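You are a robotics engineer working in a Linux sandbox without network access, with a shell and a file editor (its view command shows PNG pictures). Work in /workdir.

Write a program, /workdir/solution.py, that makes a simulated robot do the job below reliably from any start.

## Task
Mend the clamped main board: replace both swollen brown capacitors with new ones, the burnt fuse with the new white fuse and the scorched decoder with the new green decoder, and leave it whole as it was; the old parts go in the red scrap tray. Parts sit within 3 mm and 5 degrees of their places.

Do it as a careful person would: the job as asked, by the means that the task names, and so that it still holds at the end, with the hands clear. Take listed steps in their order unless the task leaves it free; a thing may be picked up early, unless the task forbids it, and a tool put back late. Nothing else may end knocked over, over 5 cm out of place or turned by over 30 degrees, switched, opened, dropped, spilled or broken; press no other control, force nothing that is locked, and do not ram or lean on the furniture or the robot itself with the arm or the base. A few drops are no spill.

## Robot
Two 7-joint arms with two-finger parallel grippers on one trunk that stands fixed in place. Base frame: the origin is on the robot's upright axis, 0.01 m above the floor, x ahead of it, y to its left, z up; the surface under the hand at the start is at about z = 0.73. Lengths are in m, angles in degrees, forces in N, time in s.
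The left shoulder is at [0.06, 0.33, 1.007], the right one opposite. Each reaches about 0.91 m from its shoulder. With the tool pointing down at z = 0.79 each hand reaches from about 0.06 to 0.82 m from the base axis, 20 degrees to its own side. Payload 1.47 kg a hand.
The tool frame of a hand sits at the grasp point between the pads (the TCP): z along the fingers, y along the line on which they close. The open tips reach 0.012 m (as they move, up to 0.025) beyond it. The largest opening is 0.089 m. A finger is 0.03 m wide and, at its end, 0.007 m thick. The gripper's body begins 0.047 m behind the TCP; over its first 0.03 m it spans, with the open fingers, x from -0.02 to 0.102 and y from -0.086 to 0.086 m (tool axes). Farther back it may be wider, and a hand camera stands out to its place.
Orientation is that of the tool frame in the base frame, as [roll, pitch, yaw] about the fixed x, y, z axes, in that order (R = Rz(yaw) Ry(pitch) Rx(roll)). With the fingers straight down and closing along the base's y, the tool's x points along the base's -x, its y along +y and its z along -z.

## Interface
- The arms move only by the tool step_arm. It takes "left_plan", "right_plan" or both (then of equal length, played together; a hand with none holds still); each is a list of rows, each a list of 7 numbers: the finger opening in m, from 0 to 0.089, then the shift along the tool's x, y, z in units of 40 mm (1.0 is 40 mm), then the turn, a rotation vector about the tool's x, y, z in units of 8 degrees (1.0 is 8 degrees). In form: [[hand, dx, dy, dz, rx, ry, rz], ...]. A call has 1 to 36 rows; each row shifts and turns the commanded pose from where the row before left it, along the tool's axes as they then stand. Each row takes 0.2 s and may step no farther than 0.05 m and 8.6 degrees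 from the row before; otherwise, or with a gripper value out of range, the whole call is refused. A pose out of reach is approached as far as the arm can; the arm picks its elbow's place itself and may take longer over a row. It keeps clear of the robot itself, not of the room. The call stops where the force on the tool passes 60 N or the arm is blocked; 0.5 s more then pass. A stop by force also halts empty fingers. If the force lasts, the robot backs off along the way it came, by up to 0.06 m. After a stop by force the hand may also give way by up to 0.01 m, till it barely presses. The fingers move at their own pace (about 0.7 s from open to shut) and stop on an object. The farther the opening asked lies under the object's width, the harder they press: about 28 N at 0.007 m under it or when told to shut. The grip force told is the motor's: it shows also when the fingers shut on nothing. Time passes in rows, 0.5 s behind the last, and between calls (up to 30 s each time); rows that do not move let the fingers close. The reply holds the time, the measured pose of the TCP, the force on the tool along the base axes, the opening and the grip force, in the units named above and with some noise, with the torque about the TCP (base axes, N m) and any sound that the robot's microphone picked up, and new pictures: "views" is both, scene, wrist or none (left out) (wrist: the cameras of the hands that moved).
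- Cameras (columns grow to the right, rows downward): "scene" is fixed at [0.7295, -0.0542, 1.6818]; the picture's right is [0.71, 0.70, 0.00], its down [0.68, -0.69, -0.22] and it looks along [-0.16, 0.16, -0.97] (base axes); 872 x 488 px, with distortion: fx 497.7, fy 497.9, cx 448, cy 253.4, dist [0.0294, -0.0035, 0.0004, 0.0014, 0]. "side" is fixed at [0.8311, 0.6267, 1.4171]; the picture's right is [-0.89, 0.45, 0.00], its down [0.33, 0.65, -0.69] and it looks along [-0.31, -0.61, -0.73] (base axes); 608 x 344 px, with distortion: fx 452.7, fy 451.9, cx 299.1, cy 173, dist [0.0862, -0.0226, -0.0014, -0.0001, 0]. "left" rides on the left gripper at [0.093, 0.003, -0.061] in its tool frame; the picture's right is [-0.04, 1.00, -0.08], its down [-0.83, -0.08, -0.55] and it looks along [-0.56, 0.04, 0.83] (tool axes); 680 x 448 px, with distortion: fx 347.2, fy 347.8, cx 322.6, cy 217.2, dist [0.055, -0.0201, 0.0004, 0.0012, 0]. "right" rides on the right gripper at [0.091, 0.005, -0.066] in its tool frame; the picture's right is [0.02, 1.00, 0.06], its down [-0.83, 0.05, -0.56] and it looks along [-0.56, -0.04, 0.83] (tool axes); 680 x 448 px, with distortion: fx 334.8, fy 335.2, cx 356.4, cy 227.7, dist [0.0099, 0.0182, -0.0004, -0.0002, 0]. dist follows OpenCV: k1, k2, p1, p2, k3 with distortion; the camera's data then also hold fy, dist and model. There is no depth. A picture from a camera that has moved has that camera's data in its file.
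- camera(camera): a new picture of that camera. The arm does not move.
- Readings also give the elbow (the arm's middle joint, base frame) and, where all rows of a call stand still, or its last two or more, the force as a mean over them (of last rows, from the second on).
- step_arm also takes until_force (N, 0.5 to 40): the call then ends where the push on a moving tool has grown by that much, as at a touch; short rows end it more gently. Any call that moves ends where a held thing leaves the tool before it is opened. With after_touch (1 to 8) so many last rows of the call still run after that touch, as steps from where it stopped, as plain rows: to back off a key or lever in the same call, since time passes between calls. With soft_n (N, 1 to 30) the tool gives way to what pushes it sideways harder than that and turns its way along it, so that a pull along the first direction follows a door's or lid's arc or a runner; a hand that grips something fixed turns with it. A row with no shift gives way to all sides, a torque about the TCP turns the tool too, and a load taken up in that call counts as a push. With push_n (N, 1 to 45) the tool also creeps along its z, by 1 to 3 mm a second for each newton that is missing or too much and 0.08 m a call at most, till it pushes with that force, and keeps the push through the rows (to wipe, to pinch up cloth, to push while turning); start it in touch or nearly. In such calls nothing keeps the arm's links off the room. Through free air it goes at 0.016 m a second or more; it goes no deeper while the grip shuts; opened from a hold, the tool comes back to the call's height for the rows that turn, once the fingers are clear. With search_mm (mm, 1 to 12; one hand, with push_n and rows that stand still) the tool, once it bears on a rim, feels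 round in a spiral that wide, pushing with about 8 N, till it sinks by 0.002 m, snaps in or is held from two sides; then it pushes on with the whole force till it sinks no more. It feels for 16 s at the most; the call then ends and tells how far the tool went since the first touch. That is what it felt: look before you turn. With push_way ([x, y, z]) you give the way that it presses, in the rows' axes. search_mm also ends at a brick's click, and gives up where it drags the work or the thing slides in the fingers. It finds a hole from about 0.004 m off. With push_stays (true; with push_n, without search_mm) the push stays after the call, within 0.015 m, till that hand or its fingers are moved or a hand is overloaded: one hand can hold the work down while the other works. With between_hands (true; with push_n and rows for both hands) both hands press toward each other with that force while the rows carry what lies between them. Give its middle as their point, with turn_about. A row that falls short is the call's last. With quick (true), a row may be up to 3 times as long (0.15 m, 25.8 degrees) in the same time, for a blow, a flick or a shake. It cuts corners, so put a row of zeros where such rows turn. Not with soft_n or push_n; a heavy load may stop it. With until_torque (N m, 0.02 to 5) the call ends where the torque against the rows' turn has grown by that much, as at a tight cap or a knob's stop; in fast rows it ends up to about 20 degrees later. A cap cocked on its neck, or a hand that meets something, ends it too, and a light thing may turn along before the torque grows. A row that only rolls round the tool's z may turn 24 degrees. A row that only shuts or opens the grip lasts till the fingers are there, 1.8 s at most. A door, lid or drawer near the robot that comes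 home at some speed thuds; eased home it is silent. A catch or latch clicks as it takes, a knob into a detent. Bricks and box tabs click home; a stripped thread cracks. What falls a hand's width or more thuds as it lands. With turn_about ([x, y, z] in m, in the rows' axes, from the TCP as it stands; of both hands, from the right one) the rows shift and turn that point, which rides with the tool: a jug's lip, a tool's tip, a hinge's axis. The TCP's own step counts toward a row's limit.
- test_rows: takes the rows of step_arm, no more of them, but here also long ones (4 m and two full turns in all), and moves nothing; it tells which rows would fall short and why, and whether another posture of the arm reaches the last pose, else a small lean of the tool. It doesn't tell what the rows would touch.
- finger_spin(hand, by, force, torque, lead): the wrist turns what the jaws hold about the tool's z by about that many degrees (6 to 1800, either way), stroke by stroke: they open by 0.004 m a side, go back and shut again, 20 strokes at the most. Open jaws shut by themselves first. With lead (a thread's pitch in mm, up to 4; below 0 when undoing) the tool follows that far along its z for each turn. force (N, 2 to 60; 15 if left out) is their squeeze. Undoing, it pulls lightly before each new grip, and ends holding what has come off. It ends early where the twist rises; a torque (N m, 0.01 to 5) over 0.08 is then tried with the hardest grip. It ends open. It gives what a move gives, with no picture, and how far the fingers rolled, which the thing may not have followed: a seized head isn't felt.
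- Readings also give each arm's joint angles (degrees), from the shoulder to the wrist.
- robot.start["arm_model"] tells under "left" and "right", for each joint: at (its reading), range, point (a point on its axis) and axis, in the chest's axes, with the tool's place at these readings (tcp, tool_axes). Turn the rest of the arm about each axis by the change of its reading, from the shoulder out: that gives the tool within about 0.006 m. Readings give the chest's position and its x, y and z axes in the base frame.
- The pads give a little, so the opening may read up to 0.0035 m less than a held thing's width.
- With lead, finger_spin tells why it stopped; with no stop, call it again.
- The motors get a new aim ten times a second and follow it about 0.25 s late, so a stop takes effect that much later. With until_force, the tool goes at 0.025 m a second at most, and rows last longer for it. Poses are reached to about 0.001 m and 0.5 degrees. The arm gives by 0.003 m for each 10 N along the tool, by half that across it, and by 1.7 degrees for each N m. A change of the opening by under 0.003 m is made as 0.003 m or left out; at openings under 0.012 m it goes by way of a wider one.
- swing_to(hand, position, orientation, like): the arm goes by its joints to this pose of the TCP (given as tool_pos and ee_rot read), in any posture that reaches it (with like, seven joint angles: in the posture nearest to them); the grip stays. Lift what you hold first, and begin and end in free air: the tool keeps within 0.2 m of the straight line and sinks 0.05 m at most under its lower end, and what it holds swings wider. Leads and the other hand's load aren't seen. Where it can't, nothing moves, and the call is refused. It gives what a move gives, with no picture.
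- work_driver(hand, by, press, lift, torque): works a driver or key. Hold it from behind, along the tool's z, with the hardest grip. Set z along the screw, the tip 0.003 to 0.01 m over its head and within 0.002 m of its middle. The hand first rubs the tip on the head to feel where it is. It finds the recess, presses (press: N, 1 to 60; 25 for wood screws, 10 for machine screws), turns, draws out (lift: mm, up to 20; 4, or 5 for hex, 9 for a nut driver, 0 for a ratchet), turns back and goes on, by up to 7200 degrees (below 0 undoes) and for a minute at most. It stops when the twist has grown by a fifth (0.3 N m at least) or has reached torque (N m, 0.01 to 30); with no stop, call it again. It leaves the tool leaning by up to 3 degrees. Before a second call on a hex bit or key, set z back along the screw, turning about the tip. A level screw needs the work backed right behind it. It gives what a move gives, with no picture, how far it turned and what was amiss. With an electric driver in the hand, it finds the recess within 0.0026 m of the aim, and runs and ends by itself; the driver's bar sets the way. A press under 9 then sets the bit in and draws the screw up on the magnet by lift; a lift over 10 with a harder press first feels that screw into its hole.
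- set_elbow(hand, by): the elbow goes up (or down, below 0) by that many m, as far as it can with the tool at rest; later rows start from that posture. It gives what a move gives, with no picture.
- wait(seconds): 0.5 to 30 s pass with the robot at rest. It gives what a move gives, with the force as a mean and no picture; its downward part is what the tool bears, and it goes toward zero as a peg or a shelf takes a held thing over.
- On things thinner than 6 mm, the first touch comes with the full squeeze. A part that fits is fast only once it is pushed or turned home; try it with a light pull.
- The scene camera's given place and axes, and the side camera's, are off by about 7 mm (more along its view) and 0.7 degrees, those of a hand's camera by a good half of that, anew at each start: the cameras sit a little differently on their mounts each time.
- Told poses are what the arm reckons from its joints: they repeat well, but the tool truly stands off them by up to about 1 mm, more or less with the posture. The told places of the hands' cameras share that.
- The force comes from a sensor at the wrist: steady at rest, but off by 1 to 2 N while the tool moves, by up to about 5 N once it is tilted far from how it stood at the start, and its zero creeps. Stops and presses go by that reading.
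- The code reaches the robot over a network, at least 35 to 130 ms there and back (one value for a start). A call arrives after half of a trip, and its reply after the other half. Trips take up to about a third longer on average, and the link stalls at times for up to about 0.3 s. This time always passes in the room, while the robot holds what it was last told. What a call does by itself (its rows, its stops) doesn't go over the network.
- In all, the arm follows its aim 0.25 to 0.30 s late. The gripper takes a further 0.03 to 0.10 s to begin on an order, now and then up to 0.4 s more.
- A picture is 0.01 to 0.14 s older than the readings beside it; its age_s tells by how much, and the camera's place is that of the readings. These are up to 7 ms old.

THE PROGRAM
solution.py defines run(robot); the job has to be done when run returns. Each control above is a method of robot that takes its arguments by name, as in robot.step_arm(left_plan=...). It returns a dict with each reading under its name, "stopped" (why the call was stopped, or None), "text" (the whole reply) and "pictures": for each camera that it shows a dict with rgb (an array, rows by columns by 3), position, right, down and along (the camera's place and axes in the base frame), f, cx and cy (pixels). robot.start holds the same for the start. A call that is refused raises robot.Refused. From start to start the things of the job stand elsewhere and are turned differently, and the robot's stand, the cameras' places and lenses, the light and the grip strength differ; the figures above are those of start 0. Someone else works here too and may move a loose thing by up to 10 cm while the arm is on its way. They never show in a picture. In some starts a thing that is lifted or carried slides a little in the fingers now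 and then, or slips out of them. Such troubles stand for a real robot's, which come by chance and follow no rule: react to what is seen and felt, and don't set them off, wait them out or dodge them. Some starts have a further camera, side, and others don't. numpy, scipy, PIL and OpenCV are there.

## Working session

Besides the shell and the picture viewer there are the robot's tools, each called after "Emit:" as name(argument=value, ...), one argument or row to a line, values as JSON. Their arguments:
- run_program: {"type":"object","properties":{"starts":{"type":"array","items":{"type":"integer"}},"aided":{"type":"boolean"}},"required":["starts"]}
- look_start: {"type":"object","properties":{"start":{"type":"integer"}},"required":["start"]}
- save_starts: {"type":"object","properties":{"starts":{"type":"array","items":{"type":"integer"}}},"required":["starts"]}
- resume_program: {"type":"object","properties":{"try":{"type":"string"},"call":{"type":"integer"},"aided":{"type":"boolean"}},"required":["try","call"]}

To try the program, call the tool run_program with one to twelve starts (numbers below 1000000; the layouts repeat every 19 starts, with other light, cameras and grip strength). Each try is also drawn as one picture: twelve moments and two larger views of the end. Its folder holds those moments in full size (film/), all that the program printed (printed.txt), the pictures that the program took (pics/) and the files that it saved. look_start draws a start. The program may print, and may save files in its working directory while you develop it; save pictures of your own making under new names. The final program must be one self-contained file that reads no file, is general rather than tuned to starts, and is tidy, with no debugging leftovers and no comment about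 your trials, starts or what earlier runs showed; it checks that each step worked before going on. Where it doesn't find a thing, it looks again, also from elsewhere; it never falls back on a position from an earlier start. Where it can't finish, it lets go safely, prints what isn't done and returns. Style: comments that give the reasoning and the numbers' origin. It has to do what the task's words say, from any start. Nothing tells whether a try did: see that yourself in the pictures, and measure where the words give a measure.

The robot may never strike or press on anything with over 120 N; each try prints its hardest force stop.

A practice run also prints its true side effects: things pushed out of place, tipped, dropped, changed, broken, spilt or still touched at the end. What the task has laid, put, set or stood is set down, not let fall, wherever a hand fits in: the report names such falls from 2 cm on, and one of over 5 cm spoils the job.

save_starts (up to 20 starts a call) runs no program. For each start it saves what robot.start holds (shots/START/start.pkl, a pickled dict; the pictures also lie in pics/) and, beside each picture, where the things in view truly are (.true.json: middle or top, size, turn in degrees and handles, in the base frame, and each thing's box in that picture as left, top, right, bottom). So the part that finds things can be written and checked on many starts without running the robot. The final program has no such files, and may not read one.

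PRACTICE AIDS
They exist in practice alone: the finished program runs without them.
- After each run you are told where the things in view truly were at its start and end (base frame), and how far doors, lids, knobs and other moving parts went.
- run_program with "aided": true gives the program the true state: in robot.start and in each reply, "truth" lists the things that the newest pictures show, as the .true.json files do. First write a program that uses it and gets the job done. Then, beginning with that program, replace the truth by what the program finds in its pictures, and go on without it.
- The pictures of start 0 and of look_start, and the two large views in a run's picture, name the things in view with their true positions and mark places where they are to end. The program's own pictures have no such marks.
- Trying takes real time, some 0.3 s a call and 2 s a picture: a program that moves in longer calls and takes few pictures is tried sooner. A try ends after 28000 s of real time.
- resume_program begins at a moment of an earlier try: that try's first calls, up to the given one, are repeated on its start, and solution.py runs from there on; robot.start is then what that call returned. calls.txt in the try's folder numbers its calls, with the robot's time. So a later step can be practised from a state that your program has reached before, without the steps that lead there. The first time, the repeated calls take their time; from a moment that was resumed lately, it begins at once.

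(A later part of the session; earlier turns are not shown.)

```bash
cd /workdir && sed -n 248,480p src/d_job.py
```

```text
    def look_at_table(self, arm, sideways=0.05):
        """Gives a level map of the table in front of the mat, where both arms reach easily, and where it is free."""
        bench = self.bench
        line = np.linspace(0.35 * X, 0.48 * X, 14) + [0, sideways * arm.side, bench.level(bench.TABLE_TOP)]
        middle = line[np.abs(bench.off_mat(line) - 0.07).argmin()]
        view = self.look_at(arm, middle, 0.28)
        view.hands += self.load_boxes(arm)
        points = grid(shift(middle), 0.08, 0.14, 0.004)
        return points, ndimage.binary_closing(bench.bare(view, points)[1]) & (bench.off_mat(points) > 0)

    def find_mat(self, views):
        """Take the mat's pose from its edges and from the pink holders on it."""
        bench = self.bench
        points = grid(shift([*bench.board[:2, 3], bench.level(bench.MAT_TOP)]), 0.25, 0.5, 0.004)
        standing = bench.fixtures() + [bench.tray_box()]
        rgb, seen = map(np.array, zip(*(view.ground(points, standing) for view in views)))
        likeness = ((cool(rgb) * seen).sum(0) + 0.007) / (seen.sum(0) + 0.01)       # what is hidden is likely mat
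        size = np.multiply(bench.MAT[1][:2], 2 * bench.k * MM)
        _, t = best_rectangles(likeness, points, size, angles=range(50, 131, 2))[0]     # it lies along the table
        if apply(inverse(t), bench.tray[:3, 3])[0] < 0:
            t = t @ turn(Z, 180)

        def place(x):
            return scaled(t @ nudge(x), bench.k)

        edges = [Outline(view, block(*bench.MAT) * [1, 1, 0.02], cool, place, 0.5, standing) for view in views]
        t = t @ nudge(fit(edges, (15, 8, 0.05, 0.01, 0.01, 3), (20, 10, 5, 3))[0])
        holders = [Outline(view, block(*corners), red, place, 0.5) for view in views for corners in bench.HOLDERS]
        x, support = fit(edges + holders, (3, 3, 0.05, 0.01, 0.01, 1), (4, 3, 2))
        if support < 0.3:
            raise Failed("the mat was not found")
        bench.mat = t @ nudge(x)

    def survey(self):
        """Learn the cameras' places, the board with its print, the tray and the mat."""
        bench = self.bench = Bench()
        for arm in self.arms:
            arm.eye_correction = np.zeros(6)
            self.park(arm)
        self.find_board(self.arms[0])
        sightings, overviews = [], []
        for arm in self.arms:
            sightings += self.calibrate(arm)
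            overviews.append(self.overview(arm))
        bench.board[2, 3] = np.mean([t[2, 3] for _, t in sightings])
        bench.k = np.mean([t[2, 2] for _, t in sightings])
        bench.board_print = Print(sightings, 0.074, 0.044, bench.on_board())
        lid = shift(bench.cover.place + COVER.size[2] / 2 * Z)
        bench.cover_print = Print([(view, t @ lid) for view, t in sightings], *COVER.size[:2] / 2 - 2 * MM)
        self.find_tray(overviews)
        self.find_mat(overviews)
        for view in overviews:
            self.note_loose(view, view.t[:3, 3] + 0.35 * view.t[:3, 2], 0.33, 0.0014)

    def register(self, seat, *views):
        """Bring the board's pose up to date from its print in the first view, for it creeps on the
        mat as it is worked on. The fit is best at the seat, and it takes in that arm's own error
        there. Each view's camera is then set so that it sees the board in just that pose."""
        bench, found = self.bench, []
        behind = bench.on_board() + [box for arm in self.arms for box in self.load_boxes(arm)]
        for view in views:
            rough = bench.board_print.search(view, scaled(bench.board, bench.k), 0.03, range(-10, 11, 2), behind)
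            patches = Patches(view, bench.board_print, lambda x: rough @ nudge(x), seat.place, behind)
            x, support = fit([patches], (2.5, 2.5, 2, 0.5, 0.5, 2), (8, 3, 2))
            if support < 0.3:
                return False
            found.append(scaled(rough @ nudge(x), 1 / bench.k))
        foot = seat.place * [1, 1, 0] * bench.k
        bench.board = placed(turn(Z, heading(found[0][:3, 0])), foot, np.r_[apply(found[0], foot)[:2], bench.level(0)])
        for view, t in zip(views, found):
            view.t = bench.board @ inverse(t) @ view.t
        return True

    def hover(self, arm, seat, t):
        """Go over a pose that is given in the board's frame, look where the board is now, and give
        that pose in the base frame."""
        bench = self.bench
        self.travel(arm, shift(HOVER * Z) @ bench.board @ t, alone=False)
        if not (self.register(seat, self.look(arm)) or self.register(seat, self.look_at(arm, bench.board[:3, 3], 0.22))
                or self.register(seat, self.find_board(arm))):
            raise Failed("the board's print was not recognised")
        if apart(arm.aim, shift(HOVER * Z) @ bench.board @ t)[0] > 5 * MM:
            self.travel(arm, shift(HOVER * Z) @ bench.board @ t, alone=False)
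        return bench.board @ t

    def note_loose(self, view, middle, half, step):
        """Note the new parts that a view shows in a square, in place of those noted there before. A
        part that is not spotted again is struck off only if it should be in the middle of the view."""
        bench = self.bench
        found = [(kind, t) for _, kind, t in sorted(bench.spot_loose(view, middle, half, step), key=lambda f: -f[0])]

        def outdated(kind, t):
            inside = np.abs(t[:2, 3] - middle[:2]).max() < half / 2 and view.sees(t[None, :3, 3], bench.fixtures())[0]
            return kind in NEW_PARTS and (inside or any(apart(t, new)[0] < 0.015 for _, new in found))

        bench.loose = found + [entry for entry in bench.loose if not outdated(*entry)]

    def take_note(self, kind, near, within):
        """Take the nearest part of a kind off the list of loose parts and give its pose, or None."""
        loose = self.bench.loose
        distance, index = min(((np.linalg.norm(t[:2, 3] - near[:2]), i) for i, (other, t) in enumerate(loose)
                               if other is kind), default=(np.inf, 0))
        return loose.pop(index)[1] if distance < within else None

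    def look_along(self, arm, kind, t):
        """A list with a close-up that shows one end of a part, if one can be had. The end that is easier
        to reach is tried first, and the other if a finger hides some of the part."""
        middle = t[:3, 3] + 0.02 * unit((t[:3, 3] - arm.shoulder) * [1, 1, 0])
        along, points, views = 0.09 * kind.rest_frame(t)[:3, 0], apply(t, kind.solid * self.bench.k), []
        for end in sorted((along, -along), key=lambda end: abs(np.linalg.norm(middle + end - arm.shoulder) - 0.67)):
            with suppress(OutOfSight):
                views.append(self.look_at(arm, middle + end, 0.2))
                if views[-1].sees(points).all():
                    break
        return sorted(views, key=lambda view: view.sees(points).sum())[-1:]

    def examine(self, kind, guess, by_colour=True):
        """The exact pose of a part that seems to lie at a guessed pose, from two close-ups, or None.
        It is also found if it has rolled on or has been moved."""
        bench, guess = self.bench, self.bench.laid_flat(kind, guess)
        place, arm = guess[:3, 3], self.nearest(guess[:3, 3])
        if arm.grip < OPEN:
            arm.set_grip(OPEN)
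        view = self.look_at(arm, place, 0.2)
        if by_colour:
            self.note_loose(view, place, 0.13, 0.001)
            guesses = [self.take_note(kind, place, 0.12)]
            if guesses[0] is None:
                return None
        elif kind is COVER:
            guesses = [bench.spot_tumbled(view, guess)]
        else:
            guesses = [bench.spot_near(kind, view, guess), guess]
        views = [view, *self.look_along(arm, kind, guesses[0])]
        fits = [measure_loose(kind, views, guess, bench.k, bench.fixtures()) for guess in guesses]
        fits = [(t, support) for t, support in fits if support > 0.6 and (by_colour or bench.shows(kind, views, t))]
        if not fits:
            return None
        t = bench.settled(kind, views, guesses[0], *max(fits, key=lambda found: found[1]))
        return t @ key_turn(kind, [(view, t) for view in views], bench.k) if kind.prongs else t

    def examine_cover(self, guess):
        """The pose of the cover near a guessed one, or None. It is known by the print on its top. If
        only its outline is found, it has tumbled over: its top faces down, or aside as in the guess."""
        bench, lid, t = self.bench, shift(COVER.size[2] / 2 * Z), guess
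        for distance, within in ((0.2, 0.02), (0.28, 0.11), (0.2, 0.02)):
            t = bench.laid_flat(COVER, t)
            view = self.look_at(self.nearest(t[:3, 3]), t[:3, 3], distance)
            rough = bench.cover_print.search(view, scaled(t, bench.k) @ lid, within, range(0, 360, 4))
            x, support = fit([Patches(view, bench.cover_print, lambda x: rough @ nudge(x))],
                             (2.5, 2.5, 0.05, 0.05, 0.05, 4), (6, 3, 2))
            if support > (0.8 if distance < 0.25 else 0.5):
                t = scaled(rough @ nudge(x) @ inverse(lid), 1 / bench.k)
                if distance < 0.25:
                    return t
        t = self.examine(COVER, guess, by_colour=False)
        return t if t is None or t[:3, 2] @ (guess[:3, 2] - 3 * Z) > 0 else t @ turn(X, 180)

    def found_in(self, seat, kind):
        """Whether a part is in its seat; after a mishap, a look has to tell. One that slips right above
        the seat falls back, and then stands loosely in its mouth, up to a prong's length higher. The
        board's print has edges all over, so the part must also hide the green board, or if it is green
        itself, its white socket."""
        if seat.holds or not seat.unsure:
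            return bool(seat.holds)
        bench, is_green = self.bench, kind.tone is green
        arm = self.nearest(bench.seated(seat)[:3, 3])
        arm.set_grip(OPEN)
        views = [self.look_at(arm, bench.seated(seat)[:3, 3], 0.18, yaw, tilt) for yaw, tilt in ((-30, 45), (30, 10))]
        self.register(seat, *views)
        seated = bench.seated(seat)
        starts = [shift(height * MM * Z) @ seated for height in (0, 3, 6)]
        fits = [kind.refine(views, t, bench.k, bench.on_board(), (1, 1, 2, 3, 3, 3), (8, 5, 3, 2)) for t in starts]
        t, support = max(fits, key=lambda found: found[1])
        level = -kind.size[2] / 2 if is_green else kind.size[2] / 2 - 2 * MM
        patch = grid(shift(level * Z), *kind.size[:2] / 2 - 1.5 * MM, 0.5 * MM) * bench.k
        for place in [seated] if is_green else [seated, t]:
            shares = [np.mean(green(view.colours(view.project(apply(place, patch)))) > 0.5) for view in views]
            if support > 0.55 and abs(max(shares) - is_green) < 0.3:        # glare may pale the green in one view
                seat.holds = kind
        return bool(seat.holds)

    def take_stock(self):
        """Keep a picture of the board and the tray, so that a part that falls later shows as a change."""
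        view = self.overview(self.nearest(self.bench.tray[:3, 3]), 0.02, 0.08)
        self.register(self.bench.fuse, view)
        self.stock = view, self.bench.board

    def guesses(self, kind):
        """Where to look for a loose part, as (pose, whether its colour shows it there): where one
        was last seen, then where something has changed, then all over the bench."""
        bench, (left, right) = self.bench, self.arms
        new = kind in NEW_PARTS
        yield from [(t, new) for other, t in bench.loose if other is kind][:3]
        earlier = self.stock
        self.take_stock()
        view, self.stock = self.stock[0], earlier
        for t in bench.spot_fallen(kind, view, *earlier):
            yield t, new and not bench.cluttered(t[:3, 3])
        for arm, x, y in ((left, 0.07, 0.18), (right, 0.07, 0.18), (left, -0.12, 0.05), (right, 0.14, -0.05)) * new:
            view = self.overview(arm, x, y)
            self.note_loose(view, view.t[:3, 3] + 0.35 * view.t[:3, 2], 0.33, 0.0014)
            yield from [(t, True) for other, t in bench.loose if other is kind][:3]

    def find(self, kind):
        """The exact pose of a loose part, which is taken off the list."""
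        for guess, by_colour in self.guesses(kind):
            with suppress(OutOfSight):
                t = self.examine_cover(guess) if kind is COVER else self.examine(kind, guess, by_colour)
                if t is not None:
                    self.take_note(kind, t[:3, 3], 0.012 if kind in NEW_PARTS else 0.15)
                    return t
            self.take_note(kind, guess[:3, 3], MM)
        raise Failed("no %s was found" % kind.name)


# ---------------------------------------------------------------- the repair

SLIDES = ((0, -3, 0), (0, 3, 0), (3, 0, 0), (-3, 0, 0), (0, 0, 14), (0, 0, -14),       # in the pads: x, z in mm, turn
          (0, -7, 0), (4, -4, 0), (0, 7, 0), (4, 4, 0), (-4, -4, 0))


class Repair(Workplace):
    """The steps of the job."""

    def seat_grips(self, arm, seat):
        """The grips with which an arm can work at a seat, in the part's frame, the best first."""
        bench = self.bench
        seated, boxes = bench.seated(seat), bench.obstacles(0.5 * MM, but=[seat])
        for grip in sorted(seat.new.seat_grips(bench.k), key=lambda grip: grip.cost + arm.strain(seated @ grip.t)):
            if grip.on(seated).clear(boxes, PLAY) and arm.reaches(shift((HOVER + 0.02) * Z) @ seated @ grip.t):
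                yield grip
```

```bash
cd /workdir && sed -n 480,700p src/d_job.py
```

```text
    def plan_pull(self, arm, seat):
        """A grip on the seated part, and a pose in the board's frame in which the other hand's shut fingers
        hold the board down; or None. The closer they are to the part, the less it can lever the board up."""
        bench, helper = self.bench, self.other(arm)
        boxes, seated = bench.obstacles(2 * MM) + [bench.tray_box(2 * MM)], bench.seated(seat)
        foot = np.multiply(bench.CLAMP[0][1][:2], MM)
        ahead = (heading(bench.board[:3, 0]) + 45) % 90 - 45
        presses = []
        for x, y, lean in itertools.product(range(-70, 71, 10), range(-36, 37, 12), (55, 45, 30)):
            spot = np.array([x, y, 0]) * MM
            lever = max(((foot + s * seat.place[:2]) / (foot + s * spot[:2])).max() for s in (-1, 1))
            t = placed(pointing_down(ahead, 0, -helper.side * lean), [0, -helper.side * 7 * MM, tip(0)],
                       apply(bench.board, spot * bench.k))
            on_own_side = (t[1, 3] - seated[1, 3]) * helper.side > 0
            if on_own_side and not self.was_blocked(t) and hand_clear(shift(MM * Z) @ t, 0, boxes):
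                presses.append((2 * np.log(lever), t))
        grips = [(grip.cost + arm.strain(seated @ grip.t), grip) for grip in self.seat_grips(arm, seat)]
        pairs = sorted(itertools.product(grips, presses), key=lambda pair: pair[0][0] + pair[1][0])
        for (_, grip), (_, press) in pairs:
            hand = seated @ grip.t
            if (np.linalg.norm(apply(hand, -0.12 * Z) - apply(press, -0.12 * Z)) > 0.13     # the bodies, roughly
                    and hand_clear(hand, grip.width + PLAY, hand_boxes(press, 0), 0.01) and helper.reaches(press)):
                return grip, inverse(bench.board) @ press
        return None

    def puller(self, seat, point=None):
        """The arm that is to pull a part out, and its plan. That is the arm nearest to the point, or
        with no point to the seat, provided that the other hand finds a place to hold the board."""
        nearest = self.nearest(self.bench.seated(seat)[:3, 3] if point is None else point)
        for arm in (nearest, self.other(nearest)):
            plan = self.plan_pull(arm, seat)
            if plan:
                return arm, plan
        raise Failed("the hands cannot both get at the %s" % seat.holds.name)

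    def hold_down(self, helper, seat, press):
        """Press the board onto the mat with a hand's shut fingers, from a pose in the board's frame."""
        helper.set_grip(0)
        t = self.hover(helper, seat, press)
        if helper.approach(shift(6 * MM * Z) @ t):
            self.blocked.append(t)
            raise Failed("the %s hand met something over the board" % helper.name)
        if not helper.touch(-0.012 * Z):
            raise Failed("the board was not felt")
        for force in (12, 20):
            helper.bear(force)

    def pull_out(self, arm, seat, grip, press):
        """Pull a part straight up out of its seat, with a force that grows until it comes, while the
        other hand holds the board down. At full stretch an arm lifts little more than its payload;
        when its force lags by three steps, it wiggles the part once, and then gives up."""
        bench, helper = self.bench, self.other(arm)
        self.park(arm)
        self.hold_down(helper, seat, press)
        arm.set_grip(grip.width + PLAY)
        arm.settle(self.hover(arm, seat, shift(seat.place * bench.k) @ grip.t))
        kind, seat.holds, seat.unsure = seat.holds, None, False     # if the fingers miss, the seat is empty
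        arm.close_on(kind, bench.seated(seat), grip.width)
        seat.unsure = True
        self.heard.clear()
        start = arm.at

        def loose():
            return "pop" in self.heard or arm.at[2, 3] > start[2, 3] + 5 * MM

        for force in range(0, 49, 3):
            if force > 15:
                helper.press(min(1.3 * force, 50))
            arm.bear(-force)
            if loose() or force > 15 and -arm.pressure() < force - 9:
                break
        for last_resort in (arm.wiggle, arm.relax):
            if not loose():
                last_resort()
        if not loose():
            arm.set_grip(grip.width + PLAY)
            helper.relax()
            seat.holds, seat.tight = kind, True
            raise Failed("the %s did not come out" % kind.name)
        arm.move(pose(start, [*start[:2, 3], arm.aim[2, 3]]), shift(HOVER * Z) @ start, step=0.008)
        helper.relax()
        self.park(helper)

    def put_down(self, arm, points, free, useful=lambda t: True):
        """Set the held part down where a level map has most room for it and the fingers, turned so
        that its pose is useful. Gives that pose."""
        bench, kind = self.bench, arm.load
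        step, boxes = np.linalg.norm(points[0, 1] - points[0, 0]), bench.obstacles(2 * MM)
        axes = unit([points[0, 1] - points[0, 0], points[1, 0] - points[0, 0]])
        inside, outside = (ndimage.distance_transform_edt(mask) for mask in (np.pad(free, 1), ~np.pad(free, 1)))
        room = np.float32(inside - outside)[1:-1, 1:-1] * step
        part = kind.box(arm.held, bench.k).surface(step)
        shape = np.vstack([part, hand_skin(round(arm.width + PLAY, 3))]) - arm.held[:3, 3]
        options = []
        for spin in range(-180, 180, 20):
            attitude = turn(Z, spin) @ pose(arm.level)
            around, solid = apply(attitude, shape), apply(attitude @ pose(arm.held), kind.solid * bench.k)
            lowest = min(around[len(part):, 2].min(), solid[:, 2].min())
            cells = np.int32(np.round(around[around[:, 2] < lowest + 0.025] @ axes.T / step))
            size = np.abs(cells).max()
            footprint = np.zeros((2 * size + 1,) * 2, np.uint8)
            footprint[cells[:, 1] + size, cells[:, 0] + size] = 1
            merit = (np.minimum(cv2.erode(room, footprint), 0.03)
                     - 0.03 * np.linalg.norm(points - points.mean((0, 1)), axis=-1))
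            for index in np.argsort(-merit, axis=None)[:60:10]:
                t = placed(attitude, arm.held[:3, 3], points.reshape(-1, 3)[index] - lowest * Z)
                options.append((merit.flat[index] - 0.008 * (arm.strain(t) + abs(spin) / 180), t))
        possible = (t for _, t in sorted(options, key=lambda option: -option[0])
                    if hand_clear(shift(2 * MM * Z) @ t, arm.width + PLAY, boxes) and arm.reaches(t)
                    and arm.reaches(shift(HOVER * Z) @ t))
        best = next(possible, None)
        if best is None:
            raise Failed("there is no room to put the %s down" % kind.name)
        t = next((t for t in itertools.chain([best], possible) if useful(t @ arm.held)), best)
        self.travel(arm, shift(HOVER * Z) @ t)
        if not arm.approach(shift(8 * MM * Z) @ t) and not arm.touch(-HOVER * Z):
            raise Failed("no ground was felt under the %s" % kind.name)
        if arm.at[2, 3] > t[2, 3] + 0.018:
            raise Failed("something lies in the way of the %s" % kind.name)
        arm.bear(0.5)
        t = arm.at @ arm.held
        bench.loose.insert(0, (kind, t))
        for opening in arm.width + np.array([0.3, 1]) * PLAY:       # a round part comes to rest between the fingers
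            arm.set_grip(opening)
        arm.move_by(HOVER * Z, step=0.015)
        return t

    def set_aside(self, arm, table, useful=lambda t: True):
        """Lay the held part on the table. If it did not lie flat, it is leant over to settle on another face."""
        if arm.load.flatness(arm.level @ arm.held) < 0.7:
            arm.level = max(leans(arm.level), key=lambda t: arm.load.flatness(t @ arm.held))
        self.put_down(arm, *table, useful)

    def choose_grip(self, options, last_resort=False):
        """The cheapest (arm, grip) that is free and within reach and has not failed before, and the
        fingers' play; or None. In a tight place, less play and a smaller margin have to do."""
        options = sorted(options, key=lambda option: option[1].cost + option[0].strain(option[1].t))
        for margin, play in ((3 * MM, PLAY), (2 * MM, 8 * MM), (0.5 * MM, 5 * MM))[:2 + last_resort]:
            boxes = self.bench.obstacles(margin)
            for arm, grip in options:
                if (grip.clear(boxes, play) and arm.reaches(grip.t) and arm.reaches(shift(HOVER * grip.up()) @ grip.t)
                        and not self.was_blocked(grip.t)):
                    return arm, grip, play
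        return None

    def pick_up(self, kind, t, arm, grip, play):
        """Lift a loose part from pose t. The fingers feel their way down, for it may have been moved.
        So thin a part as a fuse needs the tips right on the ground, so for that they feel on to it."""
        bench, up = self.bench, grip.up()
        bench.loose.insert(0, (kind, t))
        arm.set_grip(grip.width + play)
        self.travel(arm, shift(HOVER * up) @ grip.t)
        now, support = kind.refine([self.look(arm)], t, bench.k, bench.fixtures(), (0.7, 0.7, 0.7, 0.1, 0.1, 2))
        if support > 0.4:
            grip, t = grip.on(now @ inverse(t)), now
        above = kind.footprint[2] * bench.k + 4 * MM
        met = arm.approach(shift(above * up) @ grip.t)
        if not met:
            arm.settle(arm.aim)
            met = arm.touch(-up * (above + 2 * MM * isinstance(kind, Fuse)))
        if met:
            short = (arm.at[:3, 3] - grip.t[:3, 3]) @ up
            arm.bear(0)
            arm.move_by(up * max(tip(grip.width) - tip(arm.grip) + 0.5 * MM, 0))
            if short > 2.5 * MM:
                self.blocked.append(grip.t)
                raise Failed("the fingers met something beside the %s" % kind.name)
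        arm.close_on(kind, t, grip.width)
        rest = kind.rest_frame(t)       # if it leant on something, it is not to be put down like that
        arm.level = turn(Z, heading(rest[:3, 0])) @ inverse(rest) @ arm.at
        bench.loose.pop(0)
        arm.move_by(HOVER * Z, step=0.01)

    def fetch(self, kind, t, ready):
        """Pick up a loose part from pose t with a grip that ready(pose) chooses, and give that arm. A
        part that lies too far, too close to something or the wrong way round is first laid out."""
        for _ in range(4):
            choice = ready(t)
            if choice:
                self.pick_up(kind, t, *choice)
                return choice[0]
            for places, skews in itertools.product((5, 17), ((0,), (-12, 12), (-25, 25))):
                grips = kind.any_grips(t, self.bench.k, skews, places)
                choice = self.choose_grip(itertools.product(self.arms, grips), last_resort=True)
                if choice:
                    break
            else:
                break
            table = self.look_at_table(choice[0])
            self.pick_up(kind, t, *choice)
            self.set_aside(choice[0], table, lambda t: kind.flatness(t) < 0.98 or ready(t, 0.6))
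            t = self.find(kind)
        self.bench.loose.append((kind, t))
        raise Failed("the %s cannot be gripped where it lies" % kind.name)

    def fetch_new(self, seat):
        """Pick up the part for a seat, in a grip from which it can be fitted, and give that arm."""
        bench, kind = self.bench, seat.new
        fitters = {arm: list(itertools.islice(self.seat_grips(arm, seat), 4)) for arm in self.arms}
        if not any(fitters.values()):
            raise Failed("no hand can get at the seat of the %s" % kind.name)

        def ready(t, most_strain=2.0):
            """The best way to lift the part from pose t, counting the work of the hand that will fit it."""
            if kind.flatness(t) < 0.7:
                return None
            if kind is COVER:
                options = [(arm, grip.on(t)) for arm in self.arms for grip in fitters[arm]]
            else:
                options = [(arm, grip) for arm in self.arms for grip in kind.ready_grips(t, bench.k)
                           if fitters[self.other(arm) if kind.prongs else arm]]
            for arm, grip in options:
                fitter = self.other(arm) if kind.prongs else arm
                grip.cost += fitters[fitter][0].cost + fitter.strain(bench.seated(seat) @ fitters[fitter][0].t)
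            return self.choose_grip((arm, grip) for arm, grip in options if arm.strain(grip.t) < most_strain)

        arm = self.fetch(kind, self.find(kind), ready)
        return self.hand_over(arm, seat) if kind.prongs else arm

    def measure_held(self, arm, views, slack, keyed=True, also=()):
```

```bash
cd /workdir && grep -n "Trouble\|FAIL" runs/045_start109/log.txt runs/045_start109/printed.txt | head -20; wc -l runs/045_start109/log.txt; cat dev/log.py | head -120
```

```text
runs/045_start109/log.txt:214:# FAILED in put_down the new capacitor has slipped away
runs/045_start109/log.txt:290:# FAILED in hand_over the new capacitor cannot be handed over as it is held
runs/045_start109/log.txt:338:# FAILED in hand_over the new capacitor cannot be handed over as it is held
runs/045_start109/log.txt:385:# FAILED in hand_over the new capacitor cannot be handed over as it is held
runs/045_start109/log.txt:425:# FAILED in pick_up the right hand missed the new capacitor
runs/045_start109/log.txt:468:    if L.fails>MAXFAIL: raise RuntimeError('too many failures')
runs/045_start109/printed.txt:1:Trouble: the new capacitor has slipped away
runs/045_start109/printed.txt:2:Trouble: the new capacitor cannot be handed over as it is held
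runs/045_start109/printed.txt:3:Trouble: the new capacitor cannot be handed over as it is held
runs/045_start109/printed.txt:4:Trouble: the new capacitor cannot be handed over as it is held
runs/045_start109/printed.txt:11:    if L.fails>MAXFAIL: raise RuntimeError('too many failures')
472 runs/045_start109/log.txt


import pickle, time as _time, traceback as _tb
class Logged:
    def __init__(s,robot):
        s.r=robot; s.start=robot.start; s.Refused=robot.Refused; s.n=0; s.f=open('log.txt','w'); s.t0=_time.time(); s.rec=[]; s.truth={}
    def slim(s,r):
        r=dict(r); r['pictures']={c:dict(p,rgb=None) for c,p in (r.get('pictures') or {}).items()}; return r
    def state(s):
        j=s.job; b=j.bench; nm=lambda k:k and k.name
        return dict(arms=[dict(at=a.at,aim=a.aim,width=a.width,grip=a.grip,joints=a.joints,load=nm(a.load),held=a.held,level=getattr(a,'level',None),eye_correction=a.eye_correction) for a in j.arms],
            bench=dict(board=b.board.copy(),k=b.k,mat=b.mat,tray=b.tray,tray_size=b.tray_size),loose=[(nm(e[0]),*e[1:]) for e in b.loose],holds=[nm(x.holds) for x in b.seats])
    def note(s,*a): print('#',*a,file=s.f); s.f.flush()
    def __getattr__(s,name):
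        def call(**k):
            try: r=getattr(s.r,name)(**k)
            except s.Refused as e: s.note('REFUSED',name,e); s.note(k); raise
            s.n+=1
            if name=='camera': s.rec.append((s.n,s.state()))
            h=k.get('hand') or ('left' if 'left_plan' in k else 'right')
            if 'time' in r and h+'_tool_pos' in r:
                o=' '.join('%s=%s'%(a[:6],b) for a,b in k.items() if a not in('left_plan','right_plan','position','orientation','like','hand','push_way'))
                st=(r['stopped'] or '').replace('the force on the tool changed by as much as was asked','TOUCH').split('; the commanded')[0]
                print(s.n,r['time'],name[:2],h[0].upper(),len(k.get(h+'_plan',[])),o,np.array(r[h+'_tool_pos'])*1000,'F',np.array(r[h+'_force']),'w',round(r[h+'_grip_width']*1000,1),*([np.int32(r[h+'_joint angles'])] if name=='swing_to' else []),st,r.get('heard') or '',file=s.f)
                if 'approached' in r['text']: s.note('SHORT',r['text'].split('arm can:')[1].split('\n')[0][:200],np.int32(r[h+'_joint angles']))
            else: print(s.n,name,k.get('camera') or r['text'],file=s.f)
            s.f.flush(); s.last=r
            return r
        return call
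def _show(v):
    if isinstance(v,np.ndarray) and v.shape==(4,4): return 'T(%s %s)'%(v[:3,3]*1000,Rotation.from_matrix(v[:3,:3]).as_euler('xyz',degrees=True).round())
    if isinstance(v,np.ndarray): return str(v*(1000 if v.shape==(3,) else 1)) if v.size<13 else '.'
    if isinstance(v,(tuple,list)): return '('+' '.join(_show(a) for a in v)+')' if len(v)<9 else '.'
    if isinstance(v,(float,np.floating)): return '%.3g'%v
    if isinstance(v,Grip): return 'Grip(%s %.1f c%.1f)'%(_show(v.t),v.width*1000,v.cost)
    if isinstance(v,Seat): return 'seat:'+v.new.name.split()[-1]
    return getattr(v,'name',None) or (str(v) if isinstance(v,(int,bool,str,np.bool_,type(None))) else '.')
_run=run
def run(robot):
    import warnings; warnings.simplefilter('ignore')
    np.set_printoptions(precision=1,suppress=True,linewidth=220,formatter={'float':lambda v:'%.1f'%v,'int':str})
    if 'STATE' in globals():
        for n in('left','right'): robot.start['pictures'][n]=robot.camera(camera=n)['pictures'][n]
        robot.start.update({k:v for k,v in robot.wait(seconds=.5).items() if k!='pictures'}); robot.start['arm_model']=STATE[0]
    L=Logged(robot); G=globals()
    def wrap(f,name,args=True):
        def g(*a,**k):
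            t0=_time.process_time()
            if name in('remove','uncover','fit_new','scrap','set_aside','hand_over','inspect','set_in','press_home','let_go','pick_up','survey','drag'): L.note('>>',name,_show(a[1:]))
            try: r=f(*a,**k)
            except Failed as e:
                if not hasattr(e,'told'): e.told=1; L.note('FAILED in',name,e); L.fails=L.__dict__.get('fails',0)+1
                if L.fails>MAXFAIL: raise RuntimeError('too many failures')
                raise
            if name=='fit': L.note('  fit',[f.name for f in _tb.extract_stack(limit=8) if f.name not in('refine','g')][-1],r[0],'%.2f'%r[1])
            elif name in('measure_offered',): L.note(name,_show(a[1].held))
            elif name=='sight': L.note(name,'held',_show(a[1].held),'off',_show(inverse(a[0].bench.seated(a[2]))@a[1].at@a[1].held))
            elif name in('register','calibrate','survey'): L.note(name,_show(a[0].bench.board),'%.4f'%a[0].bench.k,*([_show(a[0].bench.mat),_show(a[0].bench.tray)] if name=='survey' else []))
            elif r is not None or name=='examine': L.note(name,'->',_show(r),'%.1fs'%(_time.process_time()-t0))
            return r
        return g
    G['fit']=wrap(G['fit'],'fit')
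    for c,names in((Repair,'remove uncover fit_new scrap set_aside hand_over inspect set_in press_home let_go pick_up survey calibrate register examine examine_cover plan_pull put_down choose_grip measure_offered sight found_in'),(Bench,'spot_loose spot_fallen')):
        for n in names.split():
            if hasattr(c,n): setattr(c,n,wrap(getattr(c,n),n))
    _i=Repair.__init__
    def init(self,r): _i(self,r); L.job=self
    Repair.__init__=init
    _s=Arm.settle
    def settle(self,t,*a,**k): _s(self,t,*a,**k); L.note('settle',(self.at[:3,3]-t[:3,3])*1000,turn_between(t,self.at))
    Arm.settle=settle
    _p=Arm.press
    def press(self,f):
        if f>=27: L.note('lag',(self.aim-self.at)[:3,3]*1000)
        _p(self,f)
    Arm.press=press
    if DROP==50:
        rng=np.random.default_rng(int(abs(robot.start['left_tool_pos'][0])*1e4)); cnt=[0,0]; _pu=Repair.pick_up; _to=Arm.touch
        def pick_up(self,kind,t,arm,grip,play):
            if kind is FUSE:
                cnt[0]+=1
                if cnt[0]==-1:
                    d=shift(t[:3,0]*rng.choice([-1,1])*rng.uniform(.004,.006)); L.note('DROP bad grip',_show(d)); t=d@t; grip=grip.on(d)
            return _pu(self,kind,t,arm,grip,play)
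        def touch(self,way):
            if self.load is FUSE and cnt[0]>=1 and not cnt[1] and abs(way[2]+.013)<1e-6:
                cnt[1]=1; L.note('DROP on clips'); self.move_by(-.004*Z+L.job.bench.board[:3,0]*rng.choice([-1,1])*rng.uniform(.0015,.003),step=.004,loaded=True)
                self.set_grip(.016); self.move_by(.008*Z); raise Failed('dropped on the clips')
            return _to(self,way)
        Repair.pick_up=pick_up; Arm.touch=touch
        def mend(self):
            self.attempt(self.survey); b=self.bench
            for step in(self.remove,self.fit_new):
                b.fuse.unsure=False; self.attempt(self.take_stock)
                if not self.attempt(step,b.fuse): return ['fuse']
            return []
        Repair.mend=mend
    elif DROP>=100:
        rng=np.random.default_rng(int(abs(robot.start['left_tool_pos'][0])*1e4)+DROP); done=set(); _m=Arm.move
        def move(self,*ts,**kw):
            k=self.load
            if k and k not in done and kw.get('step') in(.008,.01):
                done.add(k); h=rng.uniform(.012,.045); _m(self,*ts[:-1],shift((h-HOVER)*Z)@ts[-1],**kw); self.load=None
                L.note('DROP',k.name,'%.0f'%(h*1000)); self.set_grip(self.width+.006); _m(self,shift(.03*Z)@self.aim)
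                self.set_grip(0); self.load=k; _m(self,self.aim)
            return _m(self,*ts,**kw)
        Arm.move=move
    elif DROP:
        rng=np.random.default_rng(int(abs(robot.start['left_tool_pos'][0])*1e4)+DROP); left={}; _w=Arm.swing
        def swing(self,target,joints,halvings=3):
            k=self.load
            if k:
                left[k]=left.get(k,rng.integers(1,4 if k in(CAPACITOR,DECODER) else 3 if k is not FUSE else 2))-1
                if left[k]==0:
                    q=self.joints+(joints-self.joints)*rng.uniform(.05,.9); _w(self,self.forward(q)[0],q); self.load=None; self.grip=min(self.width+.012,OPEN)
                    L.note('DROP',k.name,_show(self.at))
                    self.move(shift(unit(target[:3,3]-self.aim[:3,3])*[.04,.04,0])@self.aim@nudge([0,0,0,*rng.normal(0,10,3)]),step=.012,loaded=True)
                    self.set_grip(0); self.load=k; self.move(self.aim)
            _w(self,target,joints,halvings)
        Arm.swing=swing
```

```bash
cd /workdir && C=170 ./ev2 045_start109 170 430 | cut -c1-200
```

```text
170:put_down -> [606 -279 769] [0 0 -30])
@133r @135r 179:>> fit_(seat:cap)
180:found_in -> False
@140l 186:spot_loose -> ((1.56 cap [726 45 747] [-40 90 0])) (1.53 new cap [710 106 747] [-0 90 0])))
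@142l 191:examine -> [709 105 747] [90 10 92])
@145l 196:>> pick_up (cap [709 105 747] [90 10 92]) left Grip([711 106 769] [180 -20 2]) 21 c0.5) 0.014)
@149l 208:>> set_aside (left (. .) .)
214:FAILED in put_down the cap has slipped away
219:>> fit_(seat:cap)
220:found_in -> False
@165l 225:spot_loose -> ((1.51 cap [726 45 747] [-40 90 0])))
@167l 230:examine -> [726 44 747] [2 -90 -146])
@171r 236:>> pick_up (cap [726 44 747] [2 -90 -146]) right Grip([728 46 769] [180 -20 36]) 21 c0.5) 0.014)
@175r 248:>> set_aside (right (. .) .)
259:put_down -> [410 -50 747] [119 -90 97])
@192r 263:spot_loose -> ((1.39 cap [411 -52 747] [-40 90 0])))
@194r 268:examine -> [411 -51 747] [90 10 -54])
270:>> pick_up (cap [411 -51 747] [90 10 -54]) right Grip([427 -40 765] [180 0 36]) 21 c1.1) 0.014)
@198r 282:>> hand_over (right seat:cap)
@207r 290:FAILED in hand_over the cap cannot be handed over as it is held
@210r 295:>> set_aside (right (. .))
303:put_down -> [402 -50 749] [90 -10 126])
306:>> fit_(seat:cap)
307:found_in -> False
@222r 311:spot_loose -> ((1.39 cap [402 -50 747] [-40 90 0])))
@224r 316:examine -> [402 -50 747] [90 10 -54])
318:>> pick_up (cap [402 -50 747] [90 10 -54]) right Grip([418 -39 765] [180 0 36]) 21 c1.1) 0.014)
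@228r 331:>> hand_over (right seat:cap)
@238r 338:FAILED in hand_over the cap cannot be handed over as it is held
@241r 343:>> set_aside (right (. .))
351:put_down -> [402 -50 749] [91 -10 126])
354:>> fit_(seat:cap)
355:found_in -> False
@253r 359:spot_loose -> ((1.37 cap [402 -50 747] [-40 90 0])))
@255r 364:examine -> [402 -50 747] [90 10 -54])
366:>> pick_up (cap [402 -50 747] [90 10 -54]) right Grip([417 -39 765] [180 0 36]) 21 c1.1) 0.014)
@259r 378:>> hand_over (right seat:cap)
@268r 385:FAILED in hand_over the cap cannot be handed over as it is held
@271r 390:>> set_aside (right (. .))
398:put_down -> [402 -50 748] [90 -10 126])
401:>> fit_(seat:cap)
402:found_in -> False
@283r 406:spot_loose -> ((1.38 cap [402 -50 747] [-40 90 0])))
@285r 411:examine -> [402 -50 747] [90 10 -55])
413:>> pick_up (cap [402 -50 747] [90 10 -55]) right Grip([418 -39 765] [180 0 35]) 21 c1.1) 0.014)
@289r 425:FAILED in pick_up the right hand missed the cap
426:Traceback (most recent call last):
```

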